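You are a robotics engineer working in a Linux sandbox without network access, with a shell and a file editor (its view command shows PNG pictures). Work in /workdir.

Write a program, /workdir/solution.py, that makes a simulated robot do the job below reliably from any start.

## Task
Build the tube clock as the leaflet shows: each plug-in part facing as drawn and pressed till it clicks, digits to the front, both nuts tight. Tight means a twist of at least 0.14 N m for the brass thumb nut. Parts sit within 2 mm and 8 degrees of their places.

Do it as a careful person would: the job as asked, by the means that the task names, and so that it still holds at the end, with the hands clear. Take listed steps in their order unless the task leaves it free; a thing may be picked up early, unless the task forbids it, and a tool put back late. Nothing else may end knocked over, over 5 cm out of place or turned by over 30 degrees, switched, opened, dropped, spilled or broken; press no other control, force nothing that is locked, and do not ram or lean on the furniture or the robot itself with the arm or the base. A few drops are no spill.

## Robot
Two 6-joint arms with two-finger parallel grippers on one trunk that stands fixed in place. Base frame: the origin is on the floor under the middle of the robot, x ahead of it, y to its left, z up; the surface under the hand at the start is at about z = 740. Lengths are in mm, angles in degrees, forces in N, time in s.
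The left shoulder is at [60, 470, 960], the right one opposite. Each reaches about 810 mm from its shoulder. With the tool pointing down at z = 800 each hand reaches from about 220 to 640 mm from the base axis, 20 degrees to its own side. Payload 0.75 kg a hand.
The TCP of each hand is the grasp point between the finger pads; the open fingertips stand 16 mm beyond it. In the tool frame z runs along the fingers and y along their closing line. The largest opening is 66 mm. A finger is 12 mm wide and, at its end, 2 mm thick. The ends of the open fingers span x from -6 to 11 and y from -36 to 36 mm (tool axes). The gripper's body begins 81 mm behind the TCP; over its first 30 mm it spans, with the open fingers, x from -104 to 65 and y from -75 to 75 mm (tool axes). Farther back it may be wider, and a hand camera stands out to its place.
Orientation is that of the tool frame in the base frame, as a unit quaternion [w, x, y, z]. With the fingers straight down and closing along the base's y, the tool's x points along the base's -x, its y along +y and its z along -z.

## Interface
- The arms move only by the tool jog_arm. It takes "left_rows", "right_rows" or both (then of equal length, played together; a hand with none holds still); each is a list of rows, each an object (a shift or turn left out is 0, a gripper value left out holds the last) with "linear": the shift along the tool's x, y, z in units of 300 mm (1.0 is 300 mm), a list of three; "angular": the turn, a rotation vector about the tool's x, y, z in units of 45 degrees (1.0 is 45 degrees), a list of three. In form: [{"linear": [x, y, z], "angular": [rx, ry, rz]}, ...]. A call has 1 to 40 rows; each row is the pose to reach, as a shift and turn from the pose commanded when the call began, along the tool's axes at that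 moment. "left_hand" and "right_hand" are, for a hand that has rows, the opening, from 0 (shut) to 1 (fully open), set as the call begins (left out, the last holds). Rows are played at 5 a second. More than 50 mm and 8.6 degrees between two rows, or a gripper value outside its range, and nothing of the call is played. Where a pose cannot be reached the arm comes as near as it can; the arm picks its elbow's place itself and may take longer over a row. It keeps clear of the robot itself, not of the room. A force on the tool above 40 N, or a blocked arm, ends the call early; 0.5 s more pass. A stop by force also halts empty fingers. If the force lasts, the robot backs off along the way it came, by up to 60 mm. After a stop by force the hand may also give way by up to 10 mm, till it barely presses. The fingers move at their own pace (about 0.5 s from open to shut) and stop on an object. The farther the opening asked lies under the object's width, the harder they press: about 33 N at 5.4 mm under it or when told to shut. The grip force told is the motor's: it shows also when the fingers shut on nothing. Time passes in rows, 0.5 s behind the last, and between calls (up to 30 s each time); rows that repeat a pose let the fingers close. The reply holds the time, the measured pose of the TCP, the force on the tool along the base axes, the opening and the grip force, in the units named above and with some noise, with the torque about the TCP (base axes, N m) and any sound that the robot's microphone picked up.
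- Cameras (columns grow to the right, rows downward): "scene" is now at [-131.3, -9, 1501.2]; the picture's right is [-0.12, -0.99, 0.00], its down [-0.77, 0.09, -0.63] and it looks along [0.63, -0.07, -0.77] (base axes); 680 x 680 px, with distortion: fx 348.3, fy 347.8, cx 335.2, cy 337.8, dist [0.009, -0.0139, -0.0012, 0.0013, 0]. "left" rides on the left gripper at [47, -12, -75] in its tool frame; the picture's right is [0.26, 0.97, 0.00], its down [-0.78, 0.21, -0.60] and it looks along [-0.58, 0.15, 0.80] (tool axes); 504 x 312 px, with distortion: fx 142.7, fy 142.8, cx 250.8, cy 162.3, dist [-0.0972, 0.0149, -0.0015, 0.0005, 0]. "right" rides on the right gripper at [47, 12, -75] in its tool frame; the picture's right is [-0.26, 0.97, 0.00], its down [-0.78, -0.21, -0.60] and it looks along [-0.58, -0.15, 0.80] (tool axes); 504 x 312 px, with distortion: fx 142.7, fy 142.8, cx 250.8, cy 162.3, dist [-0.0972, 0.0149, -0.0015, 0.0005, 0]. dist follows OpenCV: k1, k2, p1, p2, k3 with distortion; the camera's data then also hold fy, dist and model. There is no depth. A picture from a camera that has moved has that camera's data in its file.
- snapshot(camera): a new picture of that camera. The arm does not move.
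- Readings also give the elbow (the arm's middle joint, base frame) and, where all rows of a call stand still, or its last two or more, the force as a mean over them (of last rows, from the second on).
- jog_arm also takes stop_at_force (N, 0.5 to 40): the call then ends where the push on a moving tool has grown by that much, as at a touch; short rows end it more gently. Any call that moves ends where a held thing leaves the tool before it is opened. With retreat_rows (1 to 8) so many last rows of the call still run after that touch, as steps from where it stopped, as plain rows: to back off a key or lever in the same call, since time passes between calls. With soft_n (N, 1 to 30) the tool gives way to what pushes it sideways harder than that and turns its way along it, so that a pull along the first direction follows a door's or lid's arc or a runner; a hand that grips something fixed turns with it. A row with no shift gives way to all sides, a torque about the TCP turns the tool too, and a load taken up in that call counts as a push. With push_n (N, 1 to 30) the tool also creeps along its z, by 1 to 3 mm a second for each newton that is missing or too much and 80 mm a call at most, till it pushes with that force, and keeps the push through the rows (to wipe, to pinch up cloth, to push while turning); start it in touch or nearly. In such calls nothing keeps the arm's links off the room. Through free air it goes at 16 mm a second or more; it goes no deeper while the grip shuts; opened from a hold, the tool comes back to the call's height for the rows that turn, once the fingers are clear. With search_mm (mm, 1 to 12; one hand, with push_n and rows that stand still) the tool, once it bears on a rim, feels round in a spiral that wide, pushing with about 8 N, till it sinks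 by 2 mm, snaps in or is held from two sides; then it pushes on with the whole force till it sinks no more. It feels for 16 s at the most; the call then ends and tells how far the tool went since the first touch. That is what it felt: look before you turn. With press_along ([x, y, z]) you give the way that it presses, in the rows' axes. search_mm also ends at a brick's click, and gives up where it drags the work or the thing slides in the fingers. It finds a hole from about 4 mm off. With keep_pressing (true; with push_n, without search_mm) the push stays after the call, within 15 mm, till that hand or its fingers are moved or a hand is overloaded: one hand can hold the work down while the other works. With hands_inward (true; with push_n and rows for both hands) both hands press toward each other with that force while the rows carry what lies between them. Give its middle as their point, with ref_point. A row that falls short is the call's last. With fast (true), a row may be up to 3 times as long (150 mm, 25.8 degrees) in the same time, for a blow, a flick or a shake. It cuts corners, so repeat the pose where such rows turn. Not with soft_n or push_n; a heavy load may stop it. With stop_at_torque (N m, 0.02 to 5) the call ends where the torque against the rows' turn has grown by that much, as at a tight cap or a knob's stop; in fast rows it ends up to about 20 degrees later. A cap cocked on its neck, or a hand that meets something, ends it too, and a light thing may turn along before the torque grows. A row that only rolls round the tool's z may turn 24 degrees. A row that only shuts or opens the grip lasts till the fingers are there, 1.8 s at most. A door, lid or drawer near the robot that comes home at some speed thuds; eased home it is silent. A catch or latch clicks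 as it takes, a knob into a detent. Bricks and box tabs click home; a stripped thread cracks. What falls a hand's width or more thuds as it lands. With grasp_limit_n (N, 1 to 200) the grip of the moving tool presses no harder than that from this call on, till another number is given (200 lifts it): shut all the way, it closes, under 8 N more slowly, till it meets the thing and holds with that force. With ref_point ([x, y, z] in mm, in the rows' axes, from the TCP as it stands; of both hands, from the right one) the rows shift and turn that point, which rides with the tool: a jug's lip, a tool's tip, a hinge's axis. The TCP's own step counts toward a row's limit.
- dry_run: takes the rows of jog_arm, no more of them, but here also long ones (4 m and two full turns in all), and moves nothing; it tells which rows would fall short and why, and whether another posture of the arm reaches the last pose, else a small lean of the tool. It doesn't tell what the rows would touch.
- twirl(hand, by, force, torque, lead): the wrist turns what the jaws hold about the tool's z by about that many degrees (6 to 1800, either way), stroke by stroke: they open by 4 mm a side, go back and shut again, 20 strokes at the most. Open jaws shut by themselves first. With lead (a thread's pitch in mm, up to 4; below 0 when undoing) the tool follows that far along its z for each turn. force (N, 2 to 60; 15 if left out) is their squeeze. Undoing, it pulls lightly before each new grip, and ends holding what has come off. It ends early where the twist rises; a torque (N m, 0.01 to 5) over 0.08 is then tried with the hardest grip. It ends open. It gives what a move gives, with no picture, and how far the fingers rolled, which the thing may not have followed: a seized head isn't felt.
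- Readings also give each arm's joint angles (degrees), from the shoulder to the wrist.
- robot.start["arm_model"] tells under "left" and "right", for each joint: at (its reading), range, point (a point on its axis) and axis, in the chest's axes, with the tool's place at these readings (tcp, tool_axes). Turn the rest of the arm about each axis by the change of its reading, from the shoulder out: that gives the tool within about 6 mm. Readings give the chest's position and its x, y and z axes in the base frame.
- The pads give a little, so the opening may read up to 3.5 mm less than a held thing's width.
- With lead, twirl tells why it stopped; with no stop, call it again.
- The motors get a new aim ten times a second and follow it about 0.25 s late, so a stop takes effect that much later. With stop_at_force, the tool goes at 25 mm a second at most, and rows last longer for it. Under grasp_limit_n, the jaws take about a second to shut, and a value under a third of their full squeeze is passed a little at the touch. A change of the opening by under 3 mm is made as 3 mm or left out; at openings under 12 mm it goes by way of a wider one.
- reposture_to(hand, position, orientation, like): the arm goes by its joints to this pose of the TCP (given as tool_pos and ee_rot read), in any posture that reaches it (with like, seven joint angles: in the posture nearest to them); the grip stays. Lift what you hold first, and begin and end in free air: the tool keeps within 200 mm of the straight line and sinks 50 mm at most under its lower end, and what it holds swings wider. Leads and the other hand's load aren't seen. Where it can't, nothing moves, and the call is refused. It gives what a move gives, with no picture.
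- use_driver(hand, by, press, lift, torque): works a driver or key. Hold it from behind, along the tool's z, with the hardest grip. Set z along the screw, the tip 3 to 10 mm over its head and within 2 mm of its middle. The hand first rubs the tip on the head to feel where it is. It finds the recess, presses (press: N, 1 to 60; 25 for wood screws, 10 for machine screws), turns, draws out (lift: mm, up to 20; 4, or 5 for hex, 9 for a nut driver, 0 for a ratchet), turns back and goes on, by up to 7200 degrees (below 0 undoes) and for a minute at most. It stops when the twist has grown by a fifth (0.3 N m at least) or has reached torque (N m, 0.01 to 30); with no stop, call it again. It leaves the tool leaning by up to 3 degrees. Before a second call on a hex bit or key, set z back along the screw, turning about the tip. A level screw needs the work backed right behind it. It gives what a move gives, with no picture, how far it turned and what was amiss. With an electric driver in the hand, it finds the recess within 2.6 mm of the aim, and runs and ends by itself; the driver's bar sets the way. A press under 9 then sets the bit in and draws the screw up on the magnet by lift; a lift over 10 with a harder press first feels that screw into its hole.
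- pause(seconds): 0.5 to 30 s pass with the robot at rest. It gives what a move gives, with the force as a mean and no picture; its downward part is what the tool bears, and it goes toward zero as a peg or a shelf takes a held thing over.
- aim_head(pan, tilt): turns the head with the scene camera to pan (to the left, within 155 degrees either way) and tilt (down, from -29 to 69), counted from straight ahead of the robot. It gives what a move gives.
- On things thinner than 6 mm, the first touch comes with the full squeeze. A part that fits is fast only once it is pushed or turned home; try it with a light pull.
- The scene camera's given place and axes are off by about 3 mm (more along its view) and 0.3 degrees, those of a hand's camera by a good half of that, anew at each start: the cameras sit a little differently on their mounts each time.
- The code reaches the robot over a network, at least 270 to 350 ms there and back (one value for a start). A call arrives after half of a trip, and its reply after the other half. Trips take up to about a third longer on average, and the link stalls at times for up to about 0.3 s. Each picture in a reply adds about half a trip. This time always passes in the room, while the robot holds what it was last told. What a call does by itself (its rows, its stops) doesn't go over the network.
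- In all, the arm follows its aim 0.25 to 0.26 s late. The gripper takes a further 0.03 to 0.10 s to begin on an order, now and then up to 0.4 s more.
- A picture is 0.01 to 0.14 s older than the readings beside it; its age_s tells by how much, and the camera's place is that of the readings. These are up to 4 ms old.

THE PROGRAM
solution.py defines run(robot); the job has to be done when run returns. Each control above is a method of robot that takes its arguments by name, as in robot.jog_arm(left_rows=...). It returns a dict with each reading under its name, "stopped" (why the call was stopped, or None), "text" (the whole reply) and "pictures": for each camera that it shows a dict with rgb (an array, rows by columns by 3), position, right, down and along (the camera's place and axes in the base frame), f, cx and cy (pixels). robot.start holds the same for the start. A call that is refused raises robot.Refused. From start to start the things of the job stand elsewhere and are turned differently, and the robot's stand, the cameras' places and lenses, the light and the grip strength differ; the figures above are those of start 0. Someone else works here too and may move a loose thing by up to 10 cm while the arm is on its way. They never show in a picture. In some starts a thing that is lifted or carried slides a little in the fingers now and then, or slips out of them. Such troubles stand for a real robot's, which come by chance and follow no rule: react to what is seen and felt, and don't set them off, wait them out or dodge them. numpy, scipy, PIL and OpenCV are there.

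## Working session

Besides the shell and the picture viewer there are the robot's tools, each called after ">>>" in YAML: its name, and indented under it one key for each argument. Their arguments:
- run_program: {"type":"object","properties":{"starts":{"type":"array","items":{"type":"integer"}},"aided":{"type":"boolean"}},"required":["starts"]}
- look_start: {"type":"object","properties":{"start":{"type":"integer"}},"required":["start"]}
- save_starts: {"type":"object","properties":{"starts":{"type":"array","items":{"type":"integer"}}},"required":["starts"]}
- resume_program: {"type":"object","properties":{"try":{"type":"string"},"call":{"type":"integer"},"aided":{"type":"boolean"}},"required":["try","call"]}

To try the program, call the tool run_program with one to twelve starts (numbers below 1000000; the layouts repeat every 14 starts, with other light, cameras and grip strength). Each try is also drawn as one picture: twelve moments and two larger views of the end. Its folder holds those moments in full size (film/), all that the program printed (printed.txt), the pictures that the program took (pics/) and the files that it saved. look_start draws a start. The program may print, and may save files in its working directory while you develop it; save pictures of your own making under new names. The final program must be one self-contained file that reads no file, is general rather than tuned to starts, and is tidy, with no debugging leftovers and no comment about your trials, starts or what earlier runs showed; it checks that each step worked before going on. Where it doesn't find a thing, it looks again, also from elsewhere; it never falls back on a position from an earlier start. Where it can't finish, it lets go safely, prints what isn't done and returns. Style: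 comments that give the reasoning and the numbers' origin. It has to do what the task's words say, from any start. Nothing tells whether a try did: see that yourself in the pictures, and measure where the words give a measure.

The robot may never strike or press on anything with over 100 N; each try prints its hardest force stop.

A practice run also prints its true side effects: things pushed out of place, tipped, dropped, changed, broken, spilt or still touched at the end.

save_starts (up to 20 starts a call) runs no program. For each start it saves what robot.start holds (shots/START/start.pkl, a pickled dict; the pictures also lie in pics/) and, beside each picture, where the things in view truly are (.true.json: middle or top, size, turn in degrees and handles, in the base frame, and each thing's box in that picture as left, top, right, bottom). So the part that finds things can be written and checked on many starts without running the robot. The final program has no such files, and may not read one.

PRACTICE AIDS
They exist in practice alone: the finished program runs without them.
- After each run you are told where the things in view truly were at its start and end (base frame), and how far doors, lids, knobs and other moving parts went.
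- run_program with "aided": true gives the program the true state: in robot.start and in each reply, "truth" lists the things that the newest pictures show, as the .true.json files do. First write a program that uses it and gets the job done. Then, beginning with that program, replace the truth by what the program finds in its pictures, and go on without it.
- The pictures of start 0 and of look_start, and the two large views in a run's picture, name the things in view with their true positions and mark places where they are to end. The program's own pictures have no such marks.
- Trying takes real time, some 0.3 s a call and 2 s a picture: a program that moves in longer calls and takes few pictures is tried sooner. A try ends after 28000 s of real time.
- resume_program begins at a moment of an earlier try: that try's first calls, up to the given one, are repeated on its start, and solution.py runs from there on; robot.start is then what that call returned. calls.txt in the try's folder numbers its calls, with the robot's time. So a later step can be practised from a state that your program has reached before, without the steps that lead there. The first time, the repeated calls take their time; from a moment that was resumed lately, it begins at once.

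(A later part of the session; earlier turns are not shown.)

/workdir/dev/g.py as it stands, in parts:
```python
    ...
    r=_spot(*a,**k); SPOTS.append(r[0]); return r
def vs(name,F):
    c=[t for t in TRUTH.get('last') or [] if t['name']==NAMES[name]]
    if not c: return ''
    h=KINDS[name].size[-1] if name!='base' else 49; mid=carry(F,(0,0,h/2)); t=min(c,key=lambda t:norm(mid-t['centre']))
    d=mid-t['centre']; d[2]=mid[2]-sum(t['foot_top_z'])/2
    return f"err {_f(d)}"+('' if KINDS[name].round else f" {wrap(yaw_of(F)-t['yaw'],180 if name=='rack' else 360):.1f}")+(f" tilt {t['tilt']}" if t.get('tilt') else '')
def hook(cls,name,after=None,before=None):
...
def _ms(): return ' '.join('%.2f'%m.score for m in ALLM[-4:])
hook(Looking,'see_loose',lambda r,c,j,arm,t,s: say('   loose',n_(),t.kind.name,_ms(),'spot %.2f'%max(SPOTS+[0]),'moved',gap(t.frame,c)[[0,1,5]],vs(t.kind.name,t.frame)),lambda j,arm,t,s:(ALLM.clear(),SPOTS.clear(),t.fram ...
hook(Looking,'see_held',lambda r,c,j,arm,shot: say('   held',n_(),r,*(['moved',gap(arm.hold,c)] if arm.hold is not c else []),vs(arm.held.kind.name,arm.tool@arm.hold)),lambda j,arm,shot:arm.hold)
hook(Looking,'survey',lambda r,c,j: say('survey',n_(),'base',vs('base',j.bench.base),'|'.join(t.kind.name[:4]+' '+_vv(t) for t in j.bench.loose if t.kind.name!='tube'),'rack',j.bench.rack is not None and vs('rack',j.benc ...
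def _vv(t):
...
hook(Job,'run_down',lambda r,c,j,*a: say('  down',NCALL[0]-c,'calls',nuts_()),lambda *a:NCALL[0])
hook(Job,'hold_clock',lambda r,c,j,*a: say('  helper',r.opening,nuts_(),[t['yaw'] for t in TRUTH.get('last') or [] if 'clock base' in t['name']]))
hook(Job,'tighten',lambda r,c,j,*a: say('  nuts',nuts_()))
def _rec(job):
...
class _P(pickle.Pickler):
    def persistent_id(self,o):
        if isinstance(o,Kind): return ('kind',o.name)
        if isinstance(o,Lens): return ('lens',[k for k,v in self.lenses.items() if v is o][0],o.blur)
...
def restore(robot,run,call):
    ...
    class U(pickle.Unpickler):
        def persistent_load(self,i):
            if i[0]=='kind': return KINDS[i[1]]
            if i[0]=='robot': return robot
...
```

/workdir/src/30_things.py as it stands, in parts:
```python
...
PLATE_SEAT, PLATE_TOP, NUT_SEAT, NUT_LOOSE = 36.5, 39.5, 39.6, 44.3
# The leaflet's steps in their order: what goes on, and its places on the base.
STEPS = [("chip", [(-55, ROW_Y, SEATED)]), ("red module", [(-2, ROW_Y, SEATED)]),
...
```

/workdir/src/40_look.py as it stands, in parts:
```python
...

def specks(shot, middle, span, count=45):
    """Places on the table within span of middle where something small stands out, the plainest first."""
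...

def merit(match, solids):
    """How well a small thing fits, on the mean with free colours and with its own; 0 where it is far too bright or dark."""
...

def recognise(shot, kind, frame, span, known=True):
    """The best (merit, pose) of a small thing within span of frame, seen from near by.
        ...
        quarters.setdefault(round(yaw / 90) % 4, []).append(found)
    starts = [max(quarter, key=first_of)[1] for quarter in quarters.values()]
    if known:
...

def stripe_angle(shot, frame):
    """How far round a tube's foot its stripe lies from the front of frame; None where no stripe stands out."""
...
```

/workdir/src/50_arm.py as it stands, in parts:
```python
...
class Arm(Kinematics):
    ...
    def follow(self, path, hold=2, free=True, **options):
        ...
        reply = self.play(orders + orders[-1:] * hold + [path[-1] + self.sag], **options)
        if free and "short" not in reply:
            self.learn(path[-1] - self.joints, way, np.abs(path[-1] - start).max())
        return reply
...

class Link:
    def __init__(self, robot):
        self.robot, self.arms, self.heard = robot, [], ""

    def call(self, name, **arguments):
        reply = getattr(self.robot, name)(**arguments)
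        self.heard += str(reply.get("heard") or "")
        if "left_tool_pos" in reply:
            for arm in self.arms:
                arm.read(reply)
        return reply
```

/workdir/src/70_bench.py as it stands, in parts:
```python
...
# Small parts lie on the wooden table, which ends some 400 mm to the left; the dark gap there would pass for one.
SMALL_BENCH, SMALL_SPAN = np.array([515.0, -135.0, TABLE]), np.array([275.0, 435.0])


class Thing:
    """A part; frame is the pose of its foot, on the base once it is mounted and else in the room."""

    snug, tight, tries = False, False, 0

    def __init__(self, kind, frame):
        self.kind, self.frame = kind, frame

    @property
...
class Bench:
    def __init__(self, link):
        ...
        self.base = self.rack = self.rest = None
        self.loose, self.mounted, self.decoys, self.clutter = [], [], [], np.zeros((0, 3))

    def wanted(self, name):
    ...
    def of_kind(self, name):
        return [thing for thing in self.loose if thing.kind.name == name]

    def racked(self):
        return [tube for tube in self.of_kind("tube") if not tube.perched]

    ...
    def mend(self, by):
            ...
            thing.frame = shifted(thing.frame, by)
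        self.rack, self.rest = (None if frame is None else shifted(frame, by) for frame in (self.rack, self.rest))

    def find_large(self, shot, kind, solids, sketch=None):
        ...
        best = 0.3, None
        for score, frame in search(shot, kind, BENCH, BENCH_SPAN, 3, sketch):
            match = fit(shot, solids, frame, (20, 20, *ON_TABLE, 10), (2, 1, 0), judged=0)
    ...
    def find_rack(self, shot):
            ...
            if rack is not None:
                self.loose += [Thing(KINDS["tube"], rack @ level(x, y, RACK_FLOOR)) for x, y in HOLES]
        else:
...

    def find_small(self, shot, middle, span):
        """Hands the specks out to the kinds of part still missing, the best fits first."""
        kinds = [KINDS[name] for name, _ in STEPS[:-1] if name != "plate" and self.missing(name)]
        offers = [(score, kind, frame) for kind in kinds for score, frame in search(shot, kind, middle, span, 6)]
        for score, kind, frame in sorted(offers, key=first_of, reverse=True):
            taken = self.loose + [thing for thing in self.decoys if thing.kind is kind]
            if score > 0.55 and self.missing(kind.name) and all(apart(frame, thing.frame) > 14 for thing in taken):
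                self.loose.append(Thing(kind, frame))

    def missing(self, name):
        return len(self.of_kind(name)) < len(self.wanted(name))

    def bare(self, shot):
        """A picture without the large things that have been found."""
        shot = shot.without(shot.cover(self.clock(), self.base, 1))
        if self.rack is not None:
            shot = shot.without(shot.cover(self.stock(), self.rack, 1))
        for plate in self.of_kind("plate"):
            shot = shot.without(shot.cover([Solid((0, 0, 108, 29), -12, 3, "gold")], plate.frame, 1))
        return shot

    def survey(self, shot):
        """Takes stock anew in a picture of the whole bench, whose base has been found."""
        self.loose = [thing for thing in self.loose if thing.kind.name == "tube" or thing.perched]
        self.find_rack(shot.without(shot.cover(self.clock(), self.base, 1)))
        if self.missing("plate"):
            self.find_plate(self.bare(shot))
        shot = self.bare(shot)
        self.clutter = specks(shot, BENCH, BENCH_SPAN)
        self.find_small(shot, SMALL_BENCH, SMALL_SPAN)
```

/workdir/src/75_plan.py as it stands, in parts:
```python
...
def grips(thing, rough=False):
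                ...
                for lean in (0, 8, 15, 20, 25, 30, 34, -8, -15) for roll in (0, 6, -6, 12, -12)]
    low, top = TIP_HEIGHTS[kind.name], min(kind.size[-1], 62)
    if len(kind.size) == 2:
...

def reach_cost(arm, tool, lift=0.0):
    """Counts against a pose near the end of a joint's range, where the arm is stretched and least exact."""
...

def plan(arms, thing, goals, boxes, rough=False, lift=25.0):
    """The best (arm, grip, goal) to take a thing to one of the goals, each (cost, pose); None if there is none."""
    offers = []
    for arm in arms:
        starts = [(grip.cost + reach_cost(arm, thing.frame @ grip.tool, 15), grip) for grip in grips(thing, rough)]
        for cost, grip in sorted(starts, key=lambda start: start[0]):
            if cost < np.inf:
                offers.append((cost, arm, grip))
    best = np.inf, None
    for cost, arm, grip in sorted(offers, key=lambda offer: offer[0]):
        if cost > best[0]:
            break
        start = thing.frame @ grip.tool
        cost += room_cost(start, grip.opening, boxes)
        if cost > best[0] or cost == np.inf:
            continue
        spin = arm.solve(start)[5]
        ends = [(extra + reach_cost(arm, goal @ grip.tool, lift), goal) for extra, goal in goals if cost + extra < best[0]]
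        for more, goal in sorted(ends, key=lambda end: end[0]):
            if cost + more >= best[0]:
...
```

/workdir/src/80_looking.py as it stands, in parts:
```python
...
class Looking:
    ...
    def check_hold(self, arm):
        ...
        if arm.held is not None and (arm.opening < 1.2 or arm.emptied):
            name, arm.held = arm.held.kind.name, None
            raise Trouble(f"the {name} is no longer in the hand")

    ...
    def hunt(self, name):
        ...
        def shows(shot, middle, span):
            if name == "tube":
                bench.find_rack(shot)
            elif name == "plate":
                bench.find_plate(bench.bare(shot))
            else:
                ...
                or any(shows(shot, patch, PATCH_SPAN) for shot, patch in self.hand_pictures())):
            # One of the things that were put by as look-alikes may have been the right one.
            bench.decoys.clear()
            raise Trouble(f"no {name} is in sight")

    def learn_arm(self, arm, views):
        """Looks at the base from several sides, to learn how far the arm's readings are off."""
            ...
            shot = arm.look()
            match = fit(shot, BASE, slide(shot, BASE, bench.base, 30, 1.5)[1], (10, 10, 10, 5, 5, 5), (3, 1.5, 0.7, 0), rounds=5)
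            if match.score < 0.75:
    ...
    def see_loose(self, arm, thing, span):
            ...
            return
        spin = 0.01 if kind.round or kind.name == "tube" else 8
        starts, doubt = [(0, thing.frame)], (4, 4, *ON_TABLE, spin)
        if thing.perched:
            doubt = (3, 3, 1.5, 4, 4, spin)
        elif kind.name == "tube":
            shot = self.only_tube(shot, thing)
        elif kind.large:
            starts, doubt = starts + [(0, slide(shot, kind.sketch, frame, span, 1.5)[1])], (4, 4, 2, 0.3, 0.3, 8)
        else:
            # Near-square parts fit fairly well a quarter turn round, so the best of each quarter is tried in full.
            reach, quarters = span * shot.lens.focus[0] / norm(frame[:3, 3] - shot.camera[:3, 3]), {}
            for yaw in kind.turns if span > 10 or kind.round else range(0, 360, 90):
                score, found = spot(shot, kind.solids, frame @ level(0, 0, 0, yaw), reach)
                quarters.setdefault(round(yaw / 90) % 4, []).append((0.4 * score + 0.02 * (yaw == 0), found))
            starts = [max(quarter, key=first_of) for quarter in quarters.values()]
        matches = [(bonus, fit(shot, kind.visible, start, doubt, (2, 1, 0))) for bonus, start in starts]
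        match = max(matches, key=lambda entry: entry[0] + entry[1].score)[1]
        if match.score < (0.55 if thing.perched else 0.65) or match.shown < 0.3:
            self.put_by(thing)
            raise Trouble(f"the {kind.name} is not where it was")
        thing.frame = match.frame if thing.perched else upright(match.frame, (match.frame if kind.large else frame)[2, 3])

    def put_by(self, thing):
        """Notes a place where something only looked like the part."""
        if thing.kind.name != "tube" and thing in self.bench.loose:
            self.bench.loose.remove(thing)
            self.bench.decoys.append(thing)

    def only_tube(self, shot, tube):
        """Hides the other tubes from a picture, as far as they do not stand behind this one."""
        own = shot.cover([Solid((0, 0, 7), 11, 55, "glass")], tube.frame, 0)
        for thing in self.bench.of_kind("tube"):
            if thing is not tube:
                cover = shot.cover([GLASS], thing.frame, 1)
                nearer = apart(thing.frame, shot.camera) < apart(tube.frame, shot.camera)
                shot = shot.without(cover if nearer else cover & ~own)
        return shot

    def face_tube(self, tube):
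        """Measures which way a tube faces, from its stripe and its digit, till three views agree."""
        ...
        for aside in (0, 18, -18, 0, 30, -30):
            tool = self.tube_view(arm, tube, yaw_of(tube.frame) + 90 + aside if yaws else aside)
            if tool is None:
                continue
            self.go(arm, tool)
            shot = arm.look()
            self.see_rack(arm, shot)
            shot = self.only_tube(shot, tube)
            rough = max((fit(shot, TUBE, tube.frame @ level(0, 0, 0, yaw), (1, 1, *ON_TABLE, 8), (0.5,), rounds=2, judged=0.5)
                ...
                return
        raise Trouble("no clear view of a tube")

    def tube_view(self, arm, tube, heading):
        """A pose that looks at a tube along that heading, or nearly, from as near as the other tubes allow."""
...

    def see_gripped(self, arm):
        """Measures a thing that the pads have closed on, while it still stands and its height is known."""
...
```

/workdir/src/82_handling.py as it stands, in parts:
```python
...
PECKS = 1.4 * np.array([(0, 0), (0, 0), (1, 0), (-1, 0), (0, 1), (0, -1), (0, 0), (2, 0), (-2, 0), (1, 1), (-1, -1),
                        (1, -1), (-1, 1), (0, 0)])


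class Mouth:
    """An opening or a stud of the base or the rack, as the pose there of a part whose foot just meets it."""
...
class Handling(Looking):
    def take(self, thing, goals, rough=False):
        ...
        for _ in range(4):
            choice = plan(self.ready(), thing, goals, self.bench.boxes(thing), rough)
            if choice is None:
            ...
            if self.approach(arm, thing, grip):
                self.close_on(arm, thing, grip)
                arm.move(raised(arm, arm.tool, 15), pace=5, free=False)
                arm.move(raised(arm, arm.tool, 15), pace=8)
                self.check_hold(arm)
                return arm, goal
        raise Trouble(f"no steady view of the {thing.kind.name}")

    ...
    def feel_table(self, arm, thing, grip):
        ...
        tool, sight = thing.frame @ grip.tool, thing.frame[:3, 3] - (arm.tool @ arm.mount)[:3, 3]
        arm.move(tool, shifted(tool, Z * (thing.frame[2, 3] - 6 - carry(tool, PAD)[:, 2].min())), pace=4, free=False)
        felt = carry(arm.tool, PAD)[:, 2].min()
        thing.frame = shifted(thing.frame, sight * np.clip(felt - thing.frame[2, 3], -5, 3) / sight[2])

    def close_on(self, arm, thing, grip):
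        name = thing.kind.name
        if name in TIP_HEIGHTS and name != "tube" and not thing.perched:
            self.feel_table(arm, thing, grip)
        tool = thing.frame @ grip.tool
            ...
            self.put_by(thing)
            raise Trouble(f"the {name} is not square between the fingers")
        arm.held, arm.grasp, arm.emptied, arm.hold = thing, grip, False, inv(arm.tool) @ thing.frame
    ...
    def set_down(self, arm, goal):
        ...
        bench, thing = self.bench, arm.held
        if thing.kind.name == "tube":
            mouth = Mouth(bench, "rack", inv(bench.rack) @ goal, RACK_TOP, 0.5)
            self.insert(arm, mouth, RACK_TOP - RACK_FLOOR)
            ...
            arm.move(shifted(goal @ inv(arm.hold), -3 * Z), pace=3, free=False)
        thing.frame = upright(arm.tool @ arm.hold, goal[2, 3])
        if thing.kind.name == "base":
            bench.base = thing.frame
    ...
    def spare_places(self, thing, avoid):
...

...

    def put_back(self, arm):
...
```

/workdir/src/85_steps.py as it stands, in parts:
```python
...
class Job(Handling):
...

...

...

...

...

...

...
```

```bash
cd /workdir/dev && python - <<'EOF'
from ed import *
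f='40_look.py'
cut(f,'def specks(','def merit(','''def specks(shot, middle, span):
    """Places on the table within span of middle where something small stands out, the plainest first."""
    size = 18 * shot.lens.focus[0] / norm(middle - shot.camera[:3, 3])
    strength = blur(np.linalg.norm(shot.contrast(size, 0.6)[2], axis=-1), size / 4)
    rows, columns = np.nonzero((strength == cv2.dilate(strength, np.ones((5, 5)))) & (strength > 7))
    order = np.argsort(-strength[rows, columns])
    places = shot.on_level(np.c_[columns, rows][order], TABLE + 6) - Z * 6
    ahead = carry(inv(shot.camera), places)[:, 2] > 0
    return places[ahead & (np.abs(places - middle)[:, :2] < span).all(1)]


def distinct(found, kind, count):
    """The best few of a list of (score, pose) that are not the same find twice."""
    best = []
    for score, frame in sorted(found, key=first_of, reverse=True):
        if len(best) < count and all(apart(frame, other) > max(14, kind.size[-2])
                                     or (kind.large and frame[:2, 0] @ other[:2, 0] < 0) for _, other in best):
            best.append((score, frame))
    return best


def search_large(shot, kind, sketch, middle, span):
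    """The likeliest poses of a large thing within span (x and y) of middle, at any turn, as (score, pose)."""
    above, found = from_above(shot, middle, np.add(span, 120), 3.5), []
    # Tall things lean away from the camera, so the model is drawn anew for each 320 mm of the table's width.
    strips = int(span[1] / 160) + 1
    for y in middle[1] + span[1] * ((2 * np.arange(strips) + 1) / strips - 1):
        reach = np.array([span[0], span[1] / strips]) / 3.5
        found += [slide(above, sketch, level(middle[0], y, TABLE + kind.rest, yaw), reach) for yaw in kind.turns]
    return distinct(found, kind, 3)


def search_small(shot, kind, places):
    """The likeliest poses of a small thing within 10 mm of these places, at any turn, as (score, pose)."""
    return distinct([spot(shot, kind.solids, level(*place, yaw), 10 * shot.lens.focus[0] / norm(place - shot.camera[:3, 3]))
                     for place in places for yaw in kind.turns], kind, 6)


''')
cut(f,'def recognise(','def stripe_angle','''def recognise(shot, kind, frame, span, turns, known=True):
    """The best (merit, pose) of a small thing seen from near by, within span of frame and about at one of these turns.

    Near-square parts fit fairly well a quarter turn round, so each quarter is tried in full.  Sheen can make a dark
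    part stand out less than the hand's shadow does, so a known pose is also tried as it is and by its pattern.
    """
    scale, quarters = shot.lens.focus[0] / norm(frame[:3, 3] - shot.camera[:3, 3]), {}
    for yaw in turns:
        found = spot(shot, kind.solids, frame @ level(0, 0, 0, yaw), span * scale)
        quarters.setdefault(round(yaw / 90) % 4, []).append(found)
    starts = [max(quarter, key=first_of)[1] for quarter in quarters.values()]
    if known:
        patterns = [slide(shot, kind.solids, frame @ level(0, 0, 0, 90 * quarter), 8 * scale) for quarter in quarters]
        starts += [frame] + [found for _, found in sorted(patterns, key=first_of)[-2:]]
    matches = [fit(shot, kind.solids, start, (4, 4, *ON_TABLE, 0.01 if kind.round else 10), (2, 1, 0)) for start in starts]
    return max(((merit(match, kind.solids), upright(match.frame, frame[2, 3])) for match in matches), key=first_of)


''')

f='50_arm.py'
sub(f,'''        if free and "short" not in reply:
''','''        if "force on the tool" in str(reply["stopped"]):
            raise Trouble(f"the {self.side} hand has met something")
        if free and "short" not in reply:
''')
cut(f,'class Link:',None,'''class Link:
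    """The way to the robot.  latched tells whether the last sound was a part clicking home, not one coming free."""

    def __init__(self, robot):
        self.robot, self.arms, self.latched = robot, [], False

    def call(self, name, **arguments):
        reply = getattr(self.robot, name)(**arguments)
        heard = str(reply.get("heard"))
        if "snap" in heard or "pop" in heard:
            self.latched = heard.rfind("snap") > heard.rfind("pop")
        if "left_tool_pos" in reply:
            for arm in self.arms:
                arm.read(reply)
        return reply
''')

f='70_bench.py'
sub(f,'''    snug, tight, tries = False, False, 0

    def __init__(self, kind, frame):
        self.kind, self.frame = kind, frame
''','''    def __init__(self, kind, frame, racked=False):
        self.kind, self.frame, self.racked = kind, frame, racked
        # A nut is snug once it is down and done once it is tight; a tube is done once it is seen to face the front.
        self.snug, self.done, self.tries = False, False, 0
''')
sub(f,'''        self.loose, self.mounted, self.decoys, self.clutter = [], [], [], np.zeros((0, 3))
''','''        self.loose, self.mounted = [], []
        # All specks in the last survey, and those that were there beside the parts before any was touched.
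        self.clutter, self.fixtures = np.zeros((0, 3)), None
        # Where a part was sought in vain, and where each kind of part was last lost.
        self.failures, self.lost = [], {}
''')
sub(f,'if thing.kind.name == name]\n\n    def racked','if thing.kind.part == name]\n\n    def racked')
sub(f,'[tube for tube in self.of_kind("tube") if not tube.perched]','[thing for thing in self.loose if thing.racked]')
sub(f,'''        self.rack, self.rest = (None if frame''','''        if self.fixtures is not None:
            self.fixtures = [place + by for place in self.fixtures]
        self.rack, self.rest = (None if frame''')
sub(f,'search(shot, kind, BENCH, BENCH_SPAN, 3, sketch)','search_large(shot, kind, sketch or kind.sketch, BENCH, BENCH_SPAN)')
sub(f,'rack @ level(x, y, RACK_FLOOR)) for','rack @ level(x, y, RACK_FLOOR), True) for')
cut(f,'    def find_small(','    def missing(','''    def find_small(self, shot, middle, span):
        """Hands the specks out to the kinds of part still missing, the best fits first."""
        places = [place for place in specks(shot, middle, span) if all(norm(place - other) > 10 for other in self.fixtures or [])
                  and min(norm((place - arm.shoulder)[:2]) for arm in self.link.arms) < FARTHEST][:45]
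        offers = []
        for name in filter(self.missing, LIES):
            found = [] if name == "tube" else [entry for entry in search_small(shot, KINDS[name], places) if entry[0] > 0.55]
            if name in self.lost:
                # A part that has fallen may look like anything from afar; the nearer specks are the likelier.
                found += [(0.55 - norm(place - self.lost[name]) / 3000, pose(place)) for place in places]
            offers += [(score, Thing(KINDS[name], frame)) for score, frame in found]
        for _, thing in sorted(offers, key=lambda offer: 0.12 * self.misses(offer[1]) - offer[0]):
            if (self.missing(thing.kind.name) and self.misses(thing) < 3
                    and room_around(carry(thing.frame, [5 * Z]), self.boxes()) > 4):
                self.loose.append(thing)

    def misses(self, thing):
        return sum(name == thing.kind.part and apart(frame, thing.frame) < 14 for name, frame in self.failures)

    def put_by(self, thing):
        """Notes that a part was not found or not gripped at its place.  It may be there all the same, or lie askew."""
        self.failures.append((thing.kind.part, thing.frame))
        self.lost.setdefault(thing.kind.part, thing.frame[:3, 3])
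        if thing.perched and self.misses(thing) >= 3:
            self.loose.remove(thing)

''')
sub(f,'if thing.kind.name == "tube" or thing.perched]','if thing.racked or thing.perched]')
sub(f,'''        self.clutter = specks(shot, BENCH, BENCH_SPAN)
        self.find_small(shot, SMALL_BENCH, SMALL_SPAN)
''','''        self.clutter = specks(shot, BENCH, BENCH_SPAN)[:45]
        self.find_small(shot, SMALL_BENCH, SMALL_SPAN)
        if self.fixtures is None and not self.lost and not any(map(self.missing, LIES)):
            self.fixtures = [place for place in specks(shot, SMALL_BENCH, SMALL_SPAN)
                             if room_around([place + 5 * Z], self.boxes()) > 10]
''')
sub(f,'''np.array([275.0, 435.0])
''','''np.array([275.0, 435.0])
# With the fingers leaning by 45 degrees a hand reaches the table this far from its shoulder.
FARTHEST = 740.0
''')

f='75_plan.py'
cut(f,'    low, top = TIP_HEIGHTS[kind.name]','def reach_cost','''    if kind.fallen and not rough:
        return [rolling_grip(kind, lean) for lean in (45, 40, 35, 30)]
    low, top = TIP_HEIGHTS.get(kind.name, 2.5), min(kind.size[-1], 62)
    if len(kind.size) == 2:
        sides = [(heading, kind.size[0], 0) for heading in ALL_ROUND]
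    elif rough:
        # A light part turns square to the pads when they meet it a little askew.
        sides = [(90 * k + askew, kind.size[1 - k % 2], askew) for k in range(4) for askew in (0, 8, -8, 15, -15)]
    else:
        sides = [(0, kind.size[1], 0), (180, kind.size[1], 0)]
    steepest = 45 if rough else 15 if kind.name in PLUGS else 25
    # On the base the rings leave no room for a wide opening.
    gape = 8 if thing.perched else 14
    # Held off its middle, a part can be got from close beside something else.
    return [Grip(heading_vector(heading)[:2] * aside, pointing(heading, lean), min(low, 2.5) if rough and low < 10 else low, top,
                 2 * half, gape, 0.15 * abs(lean) + 0.1 * max(-lean, 0) + 0.3 * abs(askew) + 0.5 * max(lean - 40, 0) + 3 * abs(aside))
            for heading, half, askew in sides if half < 25 for lean in LEANS if lean <= steepest
            for aside in ((0, 3.5, -3.5) if rough and abs(lean) <= 10 else [0])]


def rolling_grip(kind, lean):
    """A grip that leans along y, to roll a fallen part by leaning back.  The tips stay 2 mm inside the part's far side."""
    grip = Grip((0, 0), pointing(90, lean), 2.5, kind.size[-1], 2 * kind.size[0], 14, 0.0)
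    grip.tool[1, 3] -= max(carry(grip.tool, PAD)[:, 1].max() + 2 - kind.size[-2], 0)
    return grip


def rolled(kind, angle):
    """The pose in which a fallen part stands on the edge of its far side."""
    axes, half = turn(-X * angle), np.array([0, kind.size[-2], kind.size[-1] / 2])
    return pose(Z * (np.abs(axes[2]) @ half), axes) @ pose(-Z * half[2])


''')
sub(f,'''def plan(arms, thing, goals, boxes, rough=False, lift=25.0):
    """The best (arm, grip, goal) to take a thing to one of the goals, each (cost, pose); None if there is none."""
    offers = []
    for arm in arms:
        starts = [(grip.cost + reach_cost(arm, thing.frame @ grip.tool, 15), grip) for grip in grips(thing, rough)]
        for cost, grip in sorted(starts, key=lambda start: start[0]):
            if cost < np.inf:
                offers.append((cost, arm, grip))
    best = np.inf, None
    for cost, arm, grip in sorted(offers, key=lambda offer: offer[0]):
        if cost > best[0]:
            break
''','''def plan(arms, thing, goals, boxes, rough, misses):
    """The best (arm, grip, goal) to take a thing to one of the goals, each (cost, pose); None if there is none.

    After a miss the costs are shuffled a little, so that the next try is with another grip and from another side.
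    """
    chance = np.random.default_rng(misses)
    offers = [(grip.cost + reach_cost(arm, thing.frame @ grip.tool, 15) + 6 * misses * chance.random(), arm, grip)
              for grip in grips(thing, rough) for arm in arms]
    best = np.inf, None
    for cost, arm, grip in sorted(offers, key=first_of):
        if cost >= best[0]:
            break
''')
sub(f,'if cost > best[0] or cost == np.inf:','if cost >= best[0]:')
sub(f,'goal @ grip.tool, lift)','goal @ grip.tool, 25)')
sub(f,'key=lambda end: end[0]','key=first_of')

f='80_looking.py'
sub(f,'''            name, arm.held = arm.held.kind.name, None
''','''            name, arm.held = arm.held.kind.part, None
            self.bench.lost[name] = arm.tool[:3, 3]
''')
sub(f,'''            if name == "tube":
                bench.find_rack(shot)
            elif name == "plate":
''','''            if bench.rack is None:
                bench.find_rack(shot)
            if name == "plate":
''')
sub(f,'''            # One of the things that were put by as look-alikes may have been the right one.
            bench.decoys.clear()
''','''            # The part may be among the specks that were passed over, or else at a place that was given up.
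            if not bench.fixtures:
                bench.failures.clear()
            bench.fixtures = []
''')
cut(f,'    def learn_arm(','            match = fit(shot, BASE','''    def look_at(self, arm, point, room, distance, *slant):
        """A picture of a point from that far, or from as much farther as leaves the hand that room; None beyond reach."""
        for farther in range(0, 121, 20):
            tool = view_pose(arm, point, distance + farther, *slant)
            if tool is not None and room_around(carry(tool, hand_points(WIDEST)), self.bench.boxes()) > room:
                self.go(arm, tool)
                return arm.look()
        return None

    def learn_arm(self, arm, views):
        """Looks at the base from several sides, to learn how far the arm's readings are off."""
        bench = self.bench
        arm.grip(WIDEST)
        for view in views:
            # Before calibration the hand may be 20 mm from where it is read.
            shot = self.look_at(arm, carry(bench.base, 15 * Z), 35, *view)
            if shot is None:
                continue
''')
cut(f,'        spin = 0.01 if kind.round or kind.name == "tube" else 8','    def only_tube(','''        spin = 0.01 if kind.round or kind.name == "tube" else 8
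        if thing.perched:
            match = fit(shot, kind.visible, frame, (3, 3, 1.5, 4, 4, spin), (2, 1, 0))
            good, frame = match.score > 0.55 and match.shown > 0.3, match.frame
        elif kind.name == "tube":
            match = fit(self.only_tube(shot, thing), TUBE, frame, (4, 4, *ON_TABLE, spin), (2, 1, 0))
            good, frame = match.score > 0.6 and match.shown > 0.3, upright(match.frame, frame[2, 3])
        elif kind.large:
            match = max((fit(shot, kind.solids, start, (4, 4, 2, 0.3, 0.3, spin), (2, 1, 0))
                         for start in (frame, slide(shot, kind.sketch, frame, span, 1.5)[1])), key=score_of)
            good, frame = match.score > 0.65 and match.shown > 0.3, upright(match.frame, match.frame[2, 3])
        else:
            turns = [0] if kind.fallen or kind.round else kind.turns if span > 10 else range(0, 360, 90)
            score, frame = recognise(shot, kind, frame, span, turns)
            good = score > 0.45
        if not good:
            self.bench.put_by(thing)
            raise Trouble(f"the {kind.name} is not where it was")
        thing.frame = frame

    def examine(self, thing):
        """Finds out from two sides how a part lies that may have fallen."""
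        arm, kinds = self.nearest(thing.frame), LIES[thing.kind.part]
        arm.grip(WIDEST)
        shots = [self.look_at(arm, thing.frame[:3, 3], 15, 140, *slant) for slant in ((0, 10, 0), (60, 20, 70), (-60, 20, -70))]
        shots, offers = [shot for shot in shots if shot is not None], []
        for kind in kinds if shots else []:
            span = 15 + kind.size[-2]
            score, frame = max((recognise(shot, kind, thing.frame, span, kind.turns, False) for shot in shots[:2]), key=first_of)
            offers.append((np.mean([recognise(shot, kind, frame, 6, [0])[0] for shot in shots]), kind, frame))
        if not offers or max(offers, key=first_of)[0] < 0.55:
            self.bench.put_by(thing)
            raise Trouble(f"no {thing.kind.part} lies there")
        _, thing.kind, thing.frame = max(offers, key=first_of)
        if thing.kind.fallen and thing.kind.round:
            # It can be rolled any way, and an arm rolls best about its own length.
            thing.frame = level(*thing.frame[:3, 3], arm.outward(thing.frame[:3, 3]))

''')
sub(f,'''            tool = self.tube_view(arm, tube, yaw_of(tube.frame) + 90 + aside if yaws else aside)
            if tool is None:
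                continue
            self.go(arm, tool)
            shot = arm.look()
            self.see_rack(arm, shot)
''','''            shot = self.tube_view(arm, tube.frame, yaw_of(tube.frame) + 90 + aside if yaws else aside, 30)
            if shot is None:
                continue
            if tube.racked:
                self.see_rack(arm, shot)
            else:
                tube.frame = fit(shot, LOOSE_TUBE[:1] + TUBE_SKETCH, tube.frame, (4, 4, *ON_TABLE, 0.01), (3, 1.5, 0)).frame
''')
sub(f,'''        raise Trouble("no clear view of a tube")
''','''        self.bench.put_by(tube)
        raise Trouble("no clear view of a tube")

    def see_facing(self, tube):
        """Measures how far a mounted tube is turned from the front, by the stripe that shows under the plate."""
        bench, angles = self.bench, []
        arm = self.nearest(bench.base @ tube.frame)
        arm.grip(WIDEST)
        for aside in (0, 10, -10, 0, 20, -20):
            shot = self.tube_view(arm, bench.base @ tube.frame, yaw_of(bench.base) + 90 + aside, 55)
            if shot is None:
                continue
            self.see_base(arm, shot)
            angle = stripe_angle(shot.without(shot.cover([PLATE_FRONT], bench.base, 1)), bench.base @ tube.frame)
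            angles += [] if angle is None else [angle]
            # One view is good to 3 degrees, which settles it for a tube that looks right.
            if len(angles) == 3 or (len(angles) == 1 and abs(angles[0]) < 3):
                return float(np.median(angles))
        raise Trouble("no clear view of a tube's stripe")
''')
cut(f,'    def tube_view(','    def see_gripped(','''    def tube_view(self, arm, frame, heading, lean):
        """A picture of a tube along that heading, or nearly, from as near as the other tubes allow; None beyond reach."""
        for turned in (0, -15, 15, -30, 30, -50, 50):
            axes = pointing(heading + turned, lean)
            for distance in range(130, 200, 8):
                sight = np.array([-0.3, -np.sign(arm.mount[1, 3]) * 0.08, 0.95]) * distance
                tool = pose(carry(frame, 25 * Z) - axes @ (sight + arm.mount[:3, 3]), axes)
                if arm.leeway(tool) > 2 and room_around(carry(tool, hand_points(WIDEST)), self.bench.boxes()) > 10:
                    self.go(arm, tool)
                    return arm.look()
        return None

''')
sub('30_things.py','''# The leaflet's steps in''','''PLATE_FRONT = Solid((0, -21.9, 108, 7.5), PLATE_SEAT, PLATE_TOP, "gold")
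# The leaflet's steps in''')

f='82_handling.py'
sub(f,'self.bench.boxes(thing), rough)','self.bench.boxes(thing), rough, self.bench.misses(thing))')
sub(f,'''        arm.move(tool, shifted(tool, Z * (thing.frame[2, 3] - 6 - carry(tool, PAD)[:, 2].min())), pace=4, free=False)
        felt = carry(arm.tool, PAD)[:, 2].min()
        thing.frame = shifted(thing.frame, sight * np.clip(felt - thing.frame[2, 3], -5, 3) / sight[2])
''','''        below = shifted(tool, Z * (thing.frame[2, 3] - 6 - carry(tool, PAD)[:, 2].min()))
        arm.move(tool, below, pace=4, free=False, stop_at_force=GENTLE)
        felt = carry(arm.tool, PAD)[:, 2].min() - thing.frame[2, 3]
        if felt > 6:
            raise Trouble(f"a finger has come down on something beside the {thing.kind.name}")
        thing.frame = shifted(thing.frame, sight * np.clip(felt, -5, 4) / sight[2])
''')
sub(f,'''                self.close_on(arm, thing, grip)
''','''                try:
                    self.close_on(arm, thing, grip)
                except Trouble:
                    self.bench.put_by(thing)
                    raise
''')
sub(f,'''        if name in TIP_HEIGHTS and name != "tube" and not thing.perched:
''','''        if not (thing.kind.large or name == "tube" or thing.perched):
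''')
sub(f,'''        arm.move(tool, pace=4, free=False)
        # Closing''','''        arm.move(tool, pace=4, free=False, stop_at_force=GENTLE)
        # Closing''')
sub(f,'''            self.put_by(thing)
            raise Trouble(f"the {name} is not square''','''            raise Trouble(f"the {name} is not square''')
sub(f,'''            self.bench.loose.remove(thing)
        self.see_gripped''','''            self.bench.loose.remove(thing)
        thing.racked = False
        self.see_gripped''')
sub(f,'''class Mouth:''','''# A move toward a part stops at this force: three times what feeling the table takes, and above the joints' friction.
GENTLE = 22


class Mouth:''')
sub(f,'(1, -1), (-1, 1), (0, 0)])\n\n\n#','(1, -1), (-1, 1), (0, 0)])\n#')
sub(f,'''        if thing.kind.name == "tube":
            mouth =''','''        racked = thing.kind.name == "tube" and apart(goal, bench.rack) < 60
        if racked:
            mouth =''')
sub(f,'''        thing.frame = upright(arm.tool @ arm.hold, goal[2, 3])
''','''        middle = arm.tool @ arm.hold @ pose(Z * thing.kind.size[-1] / 2)
        thing.frame, thing.racked = upright(middle, TABLE if thing.kind.fallen else goal[2, 3]), racked
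        if tilt_of(goal) > 30:
            thing.kind = KINDS[thing.kind.part]
''')
cut(f,'''        return [(0.01 * norm(place - thing.frame[:3, 3])''','    def put_back(','''        goals = [(0.01 * norm(place - thing.frame[:3, 3]), level(*place, yaw)) for place in places[:12] for yaw in ALL_ROUND[::2]]
        if thing.kind.fallen:
            # It has to be rolled on from there.
            tool = rolling_grip(thing.kind, 45).tool
            goals = [(cost + min(30, *(reach_cost(arm, goal @ tool) + room_cost(goal @ tool, 40, boxes) for arm in self.ready())), goal)
                     for cost, goal in goals]
        return goals

    def shift(self, thing, avoid):
        """Takes a part to a free place where it is easy to get at."""
        taken = self.take(thing, self.spare_places(thing, avoid), rough=True)
        if taken is None:
            self.bench.put_by(thing)
            raise Trouble(f"the {thing.kind.name} is out of reach")
        self.set_down(*taken)

    def stand_up(self, thing):
        """Gets a part that may have fallen back on its foot, by quarter turns.

        Low over the table the hand leans through 85 degrees at the most, and the part tips on by itself.
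        """
        for _ in range(7):
            self.examine(thing)
            if not thing.kind.fallen:
                return
            angles = [90] if thing.kind.part == "tube" else [85, 80, 75, 70]
            taken = self.take(thing, [(cost + 90 - angle, goal @ rolled(thing.kind, angle))
                                      for cost, goal in self.spare_places(thing, self.bench.base) for angle in angles])
            if taken is None:
                self.shift(thing, self.bench.base)
            else:
                self.set_down(*taken)
        raise Trouble(f"the {thing.kind.part} does not stand up")

''')

f='85_steps.py'
cut(f,'        if apart(self.bench.base, level(*WORK_PLACE[:2], 0)) > 90','            self.place_base()','''        off = gap(self.bench.base, WORK_PLACE)
        if norm(off[:2]) > 90 or abs(off[5]) > 12 or self.in_the_way(self.bench.base):
''')
sub(f,'WORK_PLACE = (300.0, -20.0, -90.0)','WORK_PLACE = level(300, -20, TABLE, -90)')
cut(f,'    def place_base(','        taken = self.take(Thing(KINDS["base"]','''    def in_the_way(self, place):
        """The things that would leave a finger no room beside a base at that place."""
        return [thing for thing in self.bench.loose
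                if room_around(carry(thing.frame, thing.cloud()), [(place, (110, 35, 50))]) < 18]

    def place_base(self):
        bench, hemmed_in = self.bench, self.in_the_way(self.bench.base)

        def cost(place):
            off = gap(place, WORK_PLACE)
            return 0.2 * abs(off[0]) + 0.15 * abs(off[1]) + 0.2 * abs(off[5]) + sum(
                100 if thing in hemmed_in or thing.racked or thing.kind.large else 12 for thing in self.in_the_way(place))

        place = min((nudged(WORK_PLACE, (x, y, 0, 0, 0, yaw)) for x in range(0, 61, 15) for y in range(-40, 61, 20)
                     for yaw in (0, -10, 10)), key=cost)
        for thing in self.in_the_way(place):
            if thing not in hemmed_in:
                self.check_lie(thing)
                self.shift(thing, place)
''')
sub(f,'''        thing = min(bench.of_kind(name), key=lambda thing: (not thing.perched, thing.frame[0, 3]))
        for _ in range(3):
            if thing in bench.racked():
''','''        thing = min(bench.of_kind(name), key=lambda thing: (not thing.perched, thing.racked, bench.misses(thing), thing.frame[0, 3]))
        self.check_lie(thing)
        for _ in range(3):
            if name == "tube" and not thing.perched:
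''')
sub(f,'''    def fetch(self, name):''','''    def check_lie(self, thing):
        if thing.kind.part in self.bench.lost and not (thing.kind.large or thing.racked or thing.perched):
            self.stand_up(thing)

    def fetch(self, name):''')
cut(f,'        for force in forces:','    def set_module','''        for force in forces:
            if not self.link.latched:
                arm.press(-Z * force, TIP)

''')
sub(f,'def push_home(self, arm, at, forces)','def push_home(self, arm, forces)')
sub(f,'''        socket, rim = Mouth(self.bench, "base", seat, RIM, 0.4), Mouth(self.bench, "base", shifted(seat, 2.5 * Y), RIM, 1.0)
''','''        socket = Mouth(self.bench, "base", seat, RIM, 0.4)
        rim = Mouth(self.bench, "base", shifted(seat, (-2.5 * np.sign(seat[0, 3] - 10), 2.5, 0)), RIM, 1.0)
''')
cut(f,'        bench, thing, self.link.heard = ','    def slip_on(','''        bench, thing, self.link.latched = self.bench, arm.held, False
        tube = thing.kind.name == "tube"
        (self.set_tube if tube else self.set_module)(arm, seat)
        self.push_home(arm, (16, 21) if tube else (10,))
        thing.frame = bench.base @ shifted(seat, Z)
        bench.loose.append(thing)
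        self.let_go(arm)
        if not self.link.latched:
            # The fingers cannot follow a module into its socket, so the last push comes from above.
            self.press_on(carry(seat, Z * thing.kind.size[-1]), (8, 15, 21, 28))
        if not self.link.latched:
            raise Trouble(f"the {thing.kind.name} does not click home")
        bench.loose.remove(thing)
        self.book(thing, seat, SEATED)

    def press_on(self, point, forces):
        """Presses on a point of the clock with the shut fingers upright; leaning ones would press with a corner."""
        bench = self.bench
        arm = self.nearest(bench.base @ pose(point))
        grip = max((Grip(point[:2], pointing(heading), point[2], point[2] + 3, 0, 0, 0).tool for heading in (0, 180)),
                   key=lambda grip: grip[:3, 0] @ (inv(bench.base) @ arm.tool)[:3, 0])
        arm.grip(0)
        self.go(arm, shifted(bench.base @ grip, 25 * Z))
        self.see_base(arm, arm.look())
        arm.move(shifted(bench.base @ grip, 8 * Z), pace=10)
        arm.settle(shifted(bench.base @ grip, 6 * Z), 0.8, 3)
        arm.move(shifted(bench.base @ grip, -2 * Z), pace=3, free=False)
        self.push_home(arm, forces)
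        arm.ease()
        arm.move(arm.tool @ pose(-40 * Z), pace=8, free=False)

''')
sub(f,'''            self.link.heard = ""
            self.press_on(arm, np.array(''','''            self.link.latched = False
            self.press_on(np.array(''')
cut(f,'    def grip_nut(','    def loosen_grip','''    def grip_mounted(self, thing, grip):
        """Grips a part of the clock; grip is the tool's pose from that part's foot.  Gives the arm."""
        bench, width = self.bench, 2 * thing.kind.size[0]
        arm = self.nearest(bench.base @ thing.frame)
        if apart(arm.tool, bench.base @ thing.frame @ grip) > 20 or arm.tool[2, 3] > (bench.base @ thing.frame @ grip)[2, 3] + 10:
            arm.grip(width + 13)
            above = 12 + thing.kind.size[-1] - carry(grip, TIP)[2]
            self.go(arm, bench.base @ thing.frame @ grip @ pose(-above * Z))
        else:
            arm.move(shifted(bench.base @ thing.frame @ grip, 4 * Z))
        self.see_base(arm, arm.look())
        arm.move(bench.base @ thing.frame @ grip, pace=4, free=False, stop_at_force=GENTLE)
        arm.settle(bench.base @ thing.frame @ grip, 0.8, 2)
        arm.grip(0)
        if not -4.5 < arm.opening - width < 1.5:
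            if arm.opening < 10 and thing.kind.name == "nut" and not thing.snug:
                bench.mounted.remove(thing)
                bench.lost["nut"] = arm.tool[:3, 3]
            self.let_go(arm, width + 13 - arm.opening)
            raise Trouble(f"the {thing.kind.name} is not between the fingers")
        arm.held, arm.emptied, arm.hold = thing, False, inv(grip)
        return arm

    def grip_nut(self, nut, spin, aside=0.0):
        """Grips a nut from straight above at a spin of the wrist, so many mm off the wrist's axis."""
        at = self.bench.base @ nut.frame
        arm = self.nearest(at)
        return self.grip_mounted(nut, pose(19 * Z, pointing(arm.outward(at[:3, 3]) - spin - yaw_of(at)))
                                 @ pose((arm.bend[0, 3] - aside, arm.bend[1, 3], 0)))

''')
cut(f,'    def hold_clock(','    def tighten(','')
sub(f,'''        helper = self.hold_clock(far_nut, heading)
''','''        # The helping hand leans away from the working one.
        helper = self.grip_mounted(far_nut, Grip((0, 0), pointing(heading - yaw_of(far), 35), 2.5, 13, 0, 0, 0).tool)
''')
sub(f,'''        reached, nut.tries = [], nut.tries + 1
''','''        reached = []
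''')
sub(f,'''        nut.snug = nut.tight = len(reached) == 2
        if not nut.tight:
''','''        nut.snug = nut.done = len(reached) == 2
        if not nut.done:
''')
sub(f,'''    def build(self):''','''    def align_tube(self, tube):
        """A tube that has turned a little in the fingers still clicks home; it is twisted to the front and pressed again.

        It is held from front and back, where its neighbours leave room.
        """
        for _ in range(4):
            error = self.see_facing(tube)
            if abs(error) < 4.5 and self.link.latched:
                tube.done = True
                return print(f"tube: {abs(error):.0f} degrees from the front")
            at = self.bench.base @ tube.frame
            arm = self.grip_mounted(tube, max((pose(61 * Z, pointing(heading + error / 2)) for heading in (0, 180)),
                                              key=lambda grip: self.nearest(at).leeway(at @ grip)))
            arm.play([arm.order + WRIST * error * min(step / 5, 1) for step in range(1, 8)])
            self.push_home(arm, (10, 16, 21))
            self.let_go(arm)
        raise Trouble("a tube does not come to face the front")

    def build(self):''')
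cut(f,'            if name == "nut":','        for arm in self.arms:\n            self.park','''            for thing in self.mounted(name):
                if name in ("nut", "tube") and not thing.done and thing.tries < 3:
                    thing.tries += 1
                    (self.tighten if name == "nut" else self.align_tube)(thing)
''')
sub(f,'''    def tighten(self, nut, far_nut):''','''    def tighten(self, nut):''')
sub(f,'''        place, far = (self.bench.base''','''        far_nut = next(other for other in self.mounted("nut") if other is not nut)
        place, far = (self.bench.base''')
sub(f,'''    def nuts(self):
        return [thing for thing in self.bench.mounted if thing.kind.name == "nut"]''','''    def mounted(self, name):
        return [thing for thing in self.bench.mounted if thing.kind.name == name]''')
sub(f,'for nut in self.nuts():','for nut in self.mounted("nut"):')
sub(f,'''        return left + ["tightening a nut"] * (2 - sum(nut.tight for nut in self.nuts()))''','''        return left + [step for name, step in (("nut", "tightening a nut"), ("tube", "turning a tube to the front"))
                       for thing in self.mounted(name) if not thing.done]''')
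sub('90_run.py','failed six times','failed twelve times'); sub('90_run.py','failures < 6','failures < 12')

f='/workdir/dev/g.py'
sub(f,"def vs(name,F):\n","def vs(name,F):\n    if name not in KINDS or (name in LIES and 0):\n        c=[t for t in TRUTH.get('last') or [] if t['name']==NAMES[name.split(' ',1)[1]]]\n        if not c: return ''\n        t=min(c,key=lambda t:norm(F[:2,3]-t['centre'][:2])); return f\"err {_f(F[:2,3]-t['centre'][:2])} tilt {t.get('tilt')} z {t['foot_top_z']}\"\n")
sub(f,"hook(Job,'hold_clock',lambda r,c,j,*a: say('  helper',r.opening,nuts_(),[t['yaw'] for t in TRUTH.get('last') or [] if 'clock base' in t['name']]))\n",
"""hook(Looking,'see_facing',lambda r,c,j,t: say('  facing',n_(),len(SHOTS)-c,'views',r,'true',vs('tube',j.bench.base@t.frame)),lambda j,t:len(SHOTS))
hook(Looking,'examine',lambda r,c,j,t: say('  examined',n_(),t.kind.name,t.frame[:2,3],vs(t.kind.name,t.frame)))
_rc=recognise; MER=[]
def recognise(shot,kind,*a,**k):
    r=_rc(shot,kind,*a,**k); MER.append('%.2f'%r[0])
    if sys._getframe(1).f_code.co_name in ('examine','<listcomp>') and a[1]==6: EXM.setdefault(kind,[]).append(r[0])
    return r
EXM={}
_ex=Looking.examine
def _ex2(self,t):
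    EXM.clear()
    try: return _ex(self,t)
    finally: say('  lies',n_(),' | '.join(k.name[:3]+' '+' '.join('%.2f'%v for v in V) for k,V in EXM.items()))
Looking.examine=_ex2
hook(Job,'align_tube',None,lambda j,t:(say('== align call',NCALL[0]),save(j)))
""")
sub(f,"t.kind.name,_ms(),'spot %.2f'%max(SPOTS+[0]),","t.kind.name,MER[-1] if MER else _ms(),")
sub(f,"(ALLM.clear(),SPOTS.clear(),t.frame)[2]","(ALLM.clear(),MER.clear(),t.frame)[2]")
sub(f,"return ('kind',o.name)","return ('kind',o.part,LIES[o.part].index(o) if o.fallen else 0)")
sub(f,"if i[0]=='kind': return KINDS[i[1]]","if i[0]=='kind': return LIES[i[1]][i[2]] if len(i)>2 and i[2] else KINDS[i[1]]")
sub('/workdir/dev/common.py',"if i[0]=='kind': return KINDS[i[1]]","if i[0]=='kind': return LIES[i[1]][i[2]] if len(i)>2 and i[2] else KINDS[i[1]]")
sub(f,"if t.kind.name!='tube'),'rack'","if not t.racked),'rack'")
EOF
grep -n "heard\|put_by\|decoys\|\.tight\|nuts()" ../src/*.py | cut -c1-140; export OMP_NUM_THREADS=1; timeout 100 python -c "
from common import *
S=shots('047')
for i,d in enumerate(S):
    if 'tube' in d:
        shot=shot_of(d); print(d['lean'],stripe_angle(shot.without(shot.cover([PLATE_FRONT],d['base'],1)),d['base']@d['tube']),end=' | ')
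"
```

```text
../src/50_arm.py:270:        heard = str(reply.get("heard"))
../src/50_arm.py:271:        if "snap" in heard or "pop" in heard:
../src/50_arm.py:272:            self.latched = heard.rfind("snap") > heard.rfind("pop")
../src/70_bench.py:161:    def put_by(self, thing):
../src/80_looking.py:203:            self.bench.put_by(thing)
../src/80_looking.py:218:            self.bench.put_by(thing)
../src/80_looking.py:262:        self.bench.put_by(tube)
../src/82_handling.py:48:                    self.bench.put_by(thing)
../src/82_handling.py:226:            self.bench.put_by(thing)
../src/85_steps.py:295:                    (self.tighten if name == "nut" else self.align_tube)(thing)
30 None | 45 -7.0 | 45 3.0 | 45 -9.0 | 55 1.0 | 30 None | 45 -2.5 | 45 -0.5 | 45 -3.5 | 55 -0.5 | 30 None | 45 13.0 | 45 12.5 | 45 15.5 | 55 12.5 | 
```

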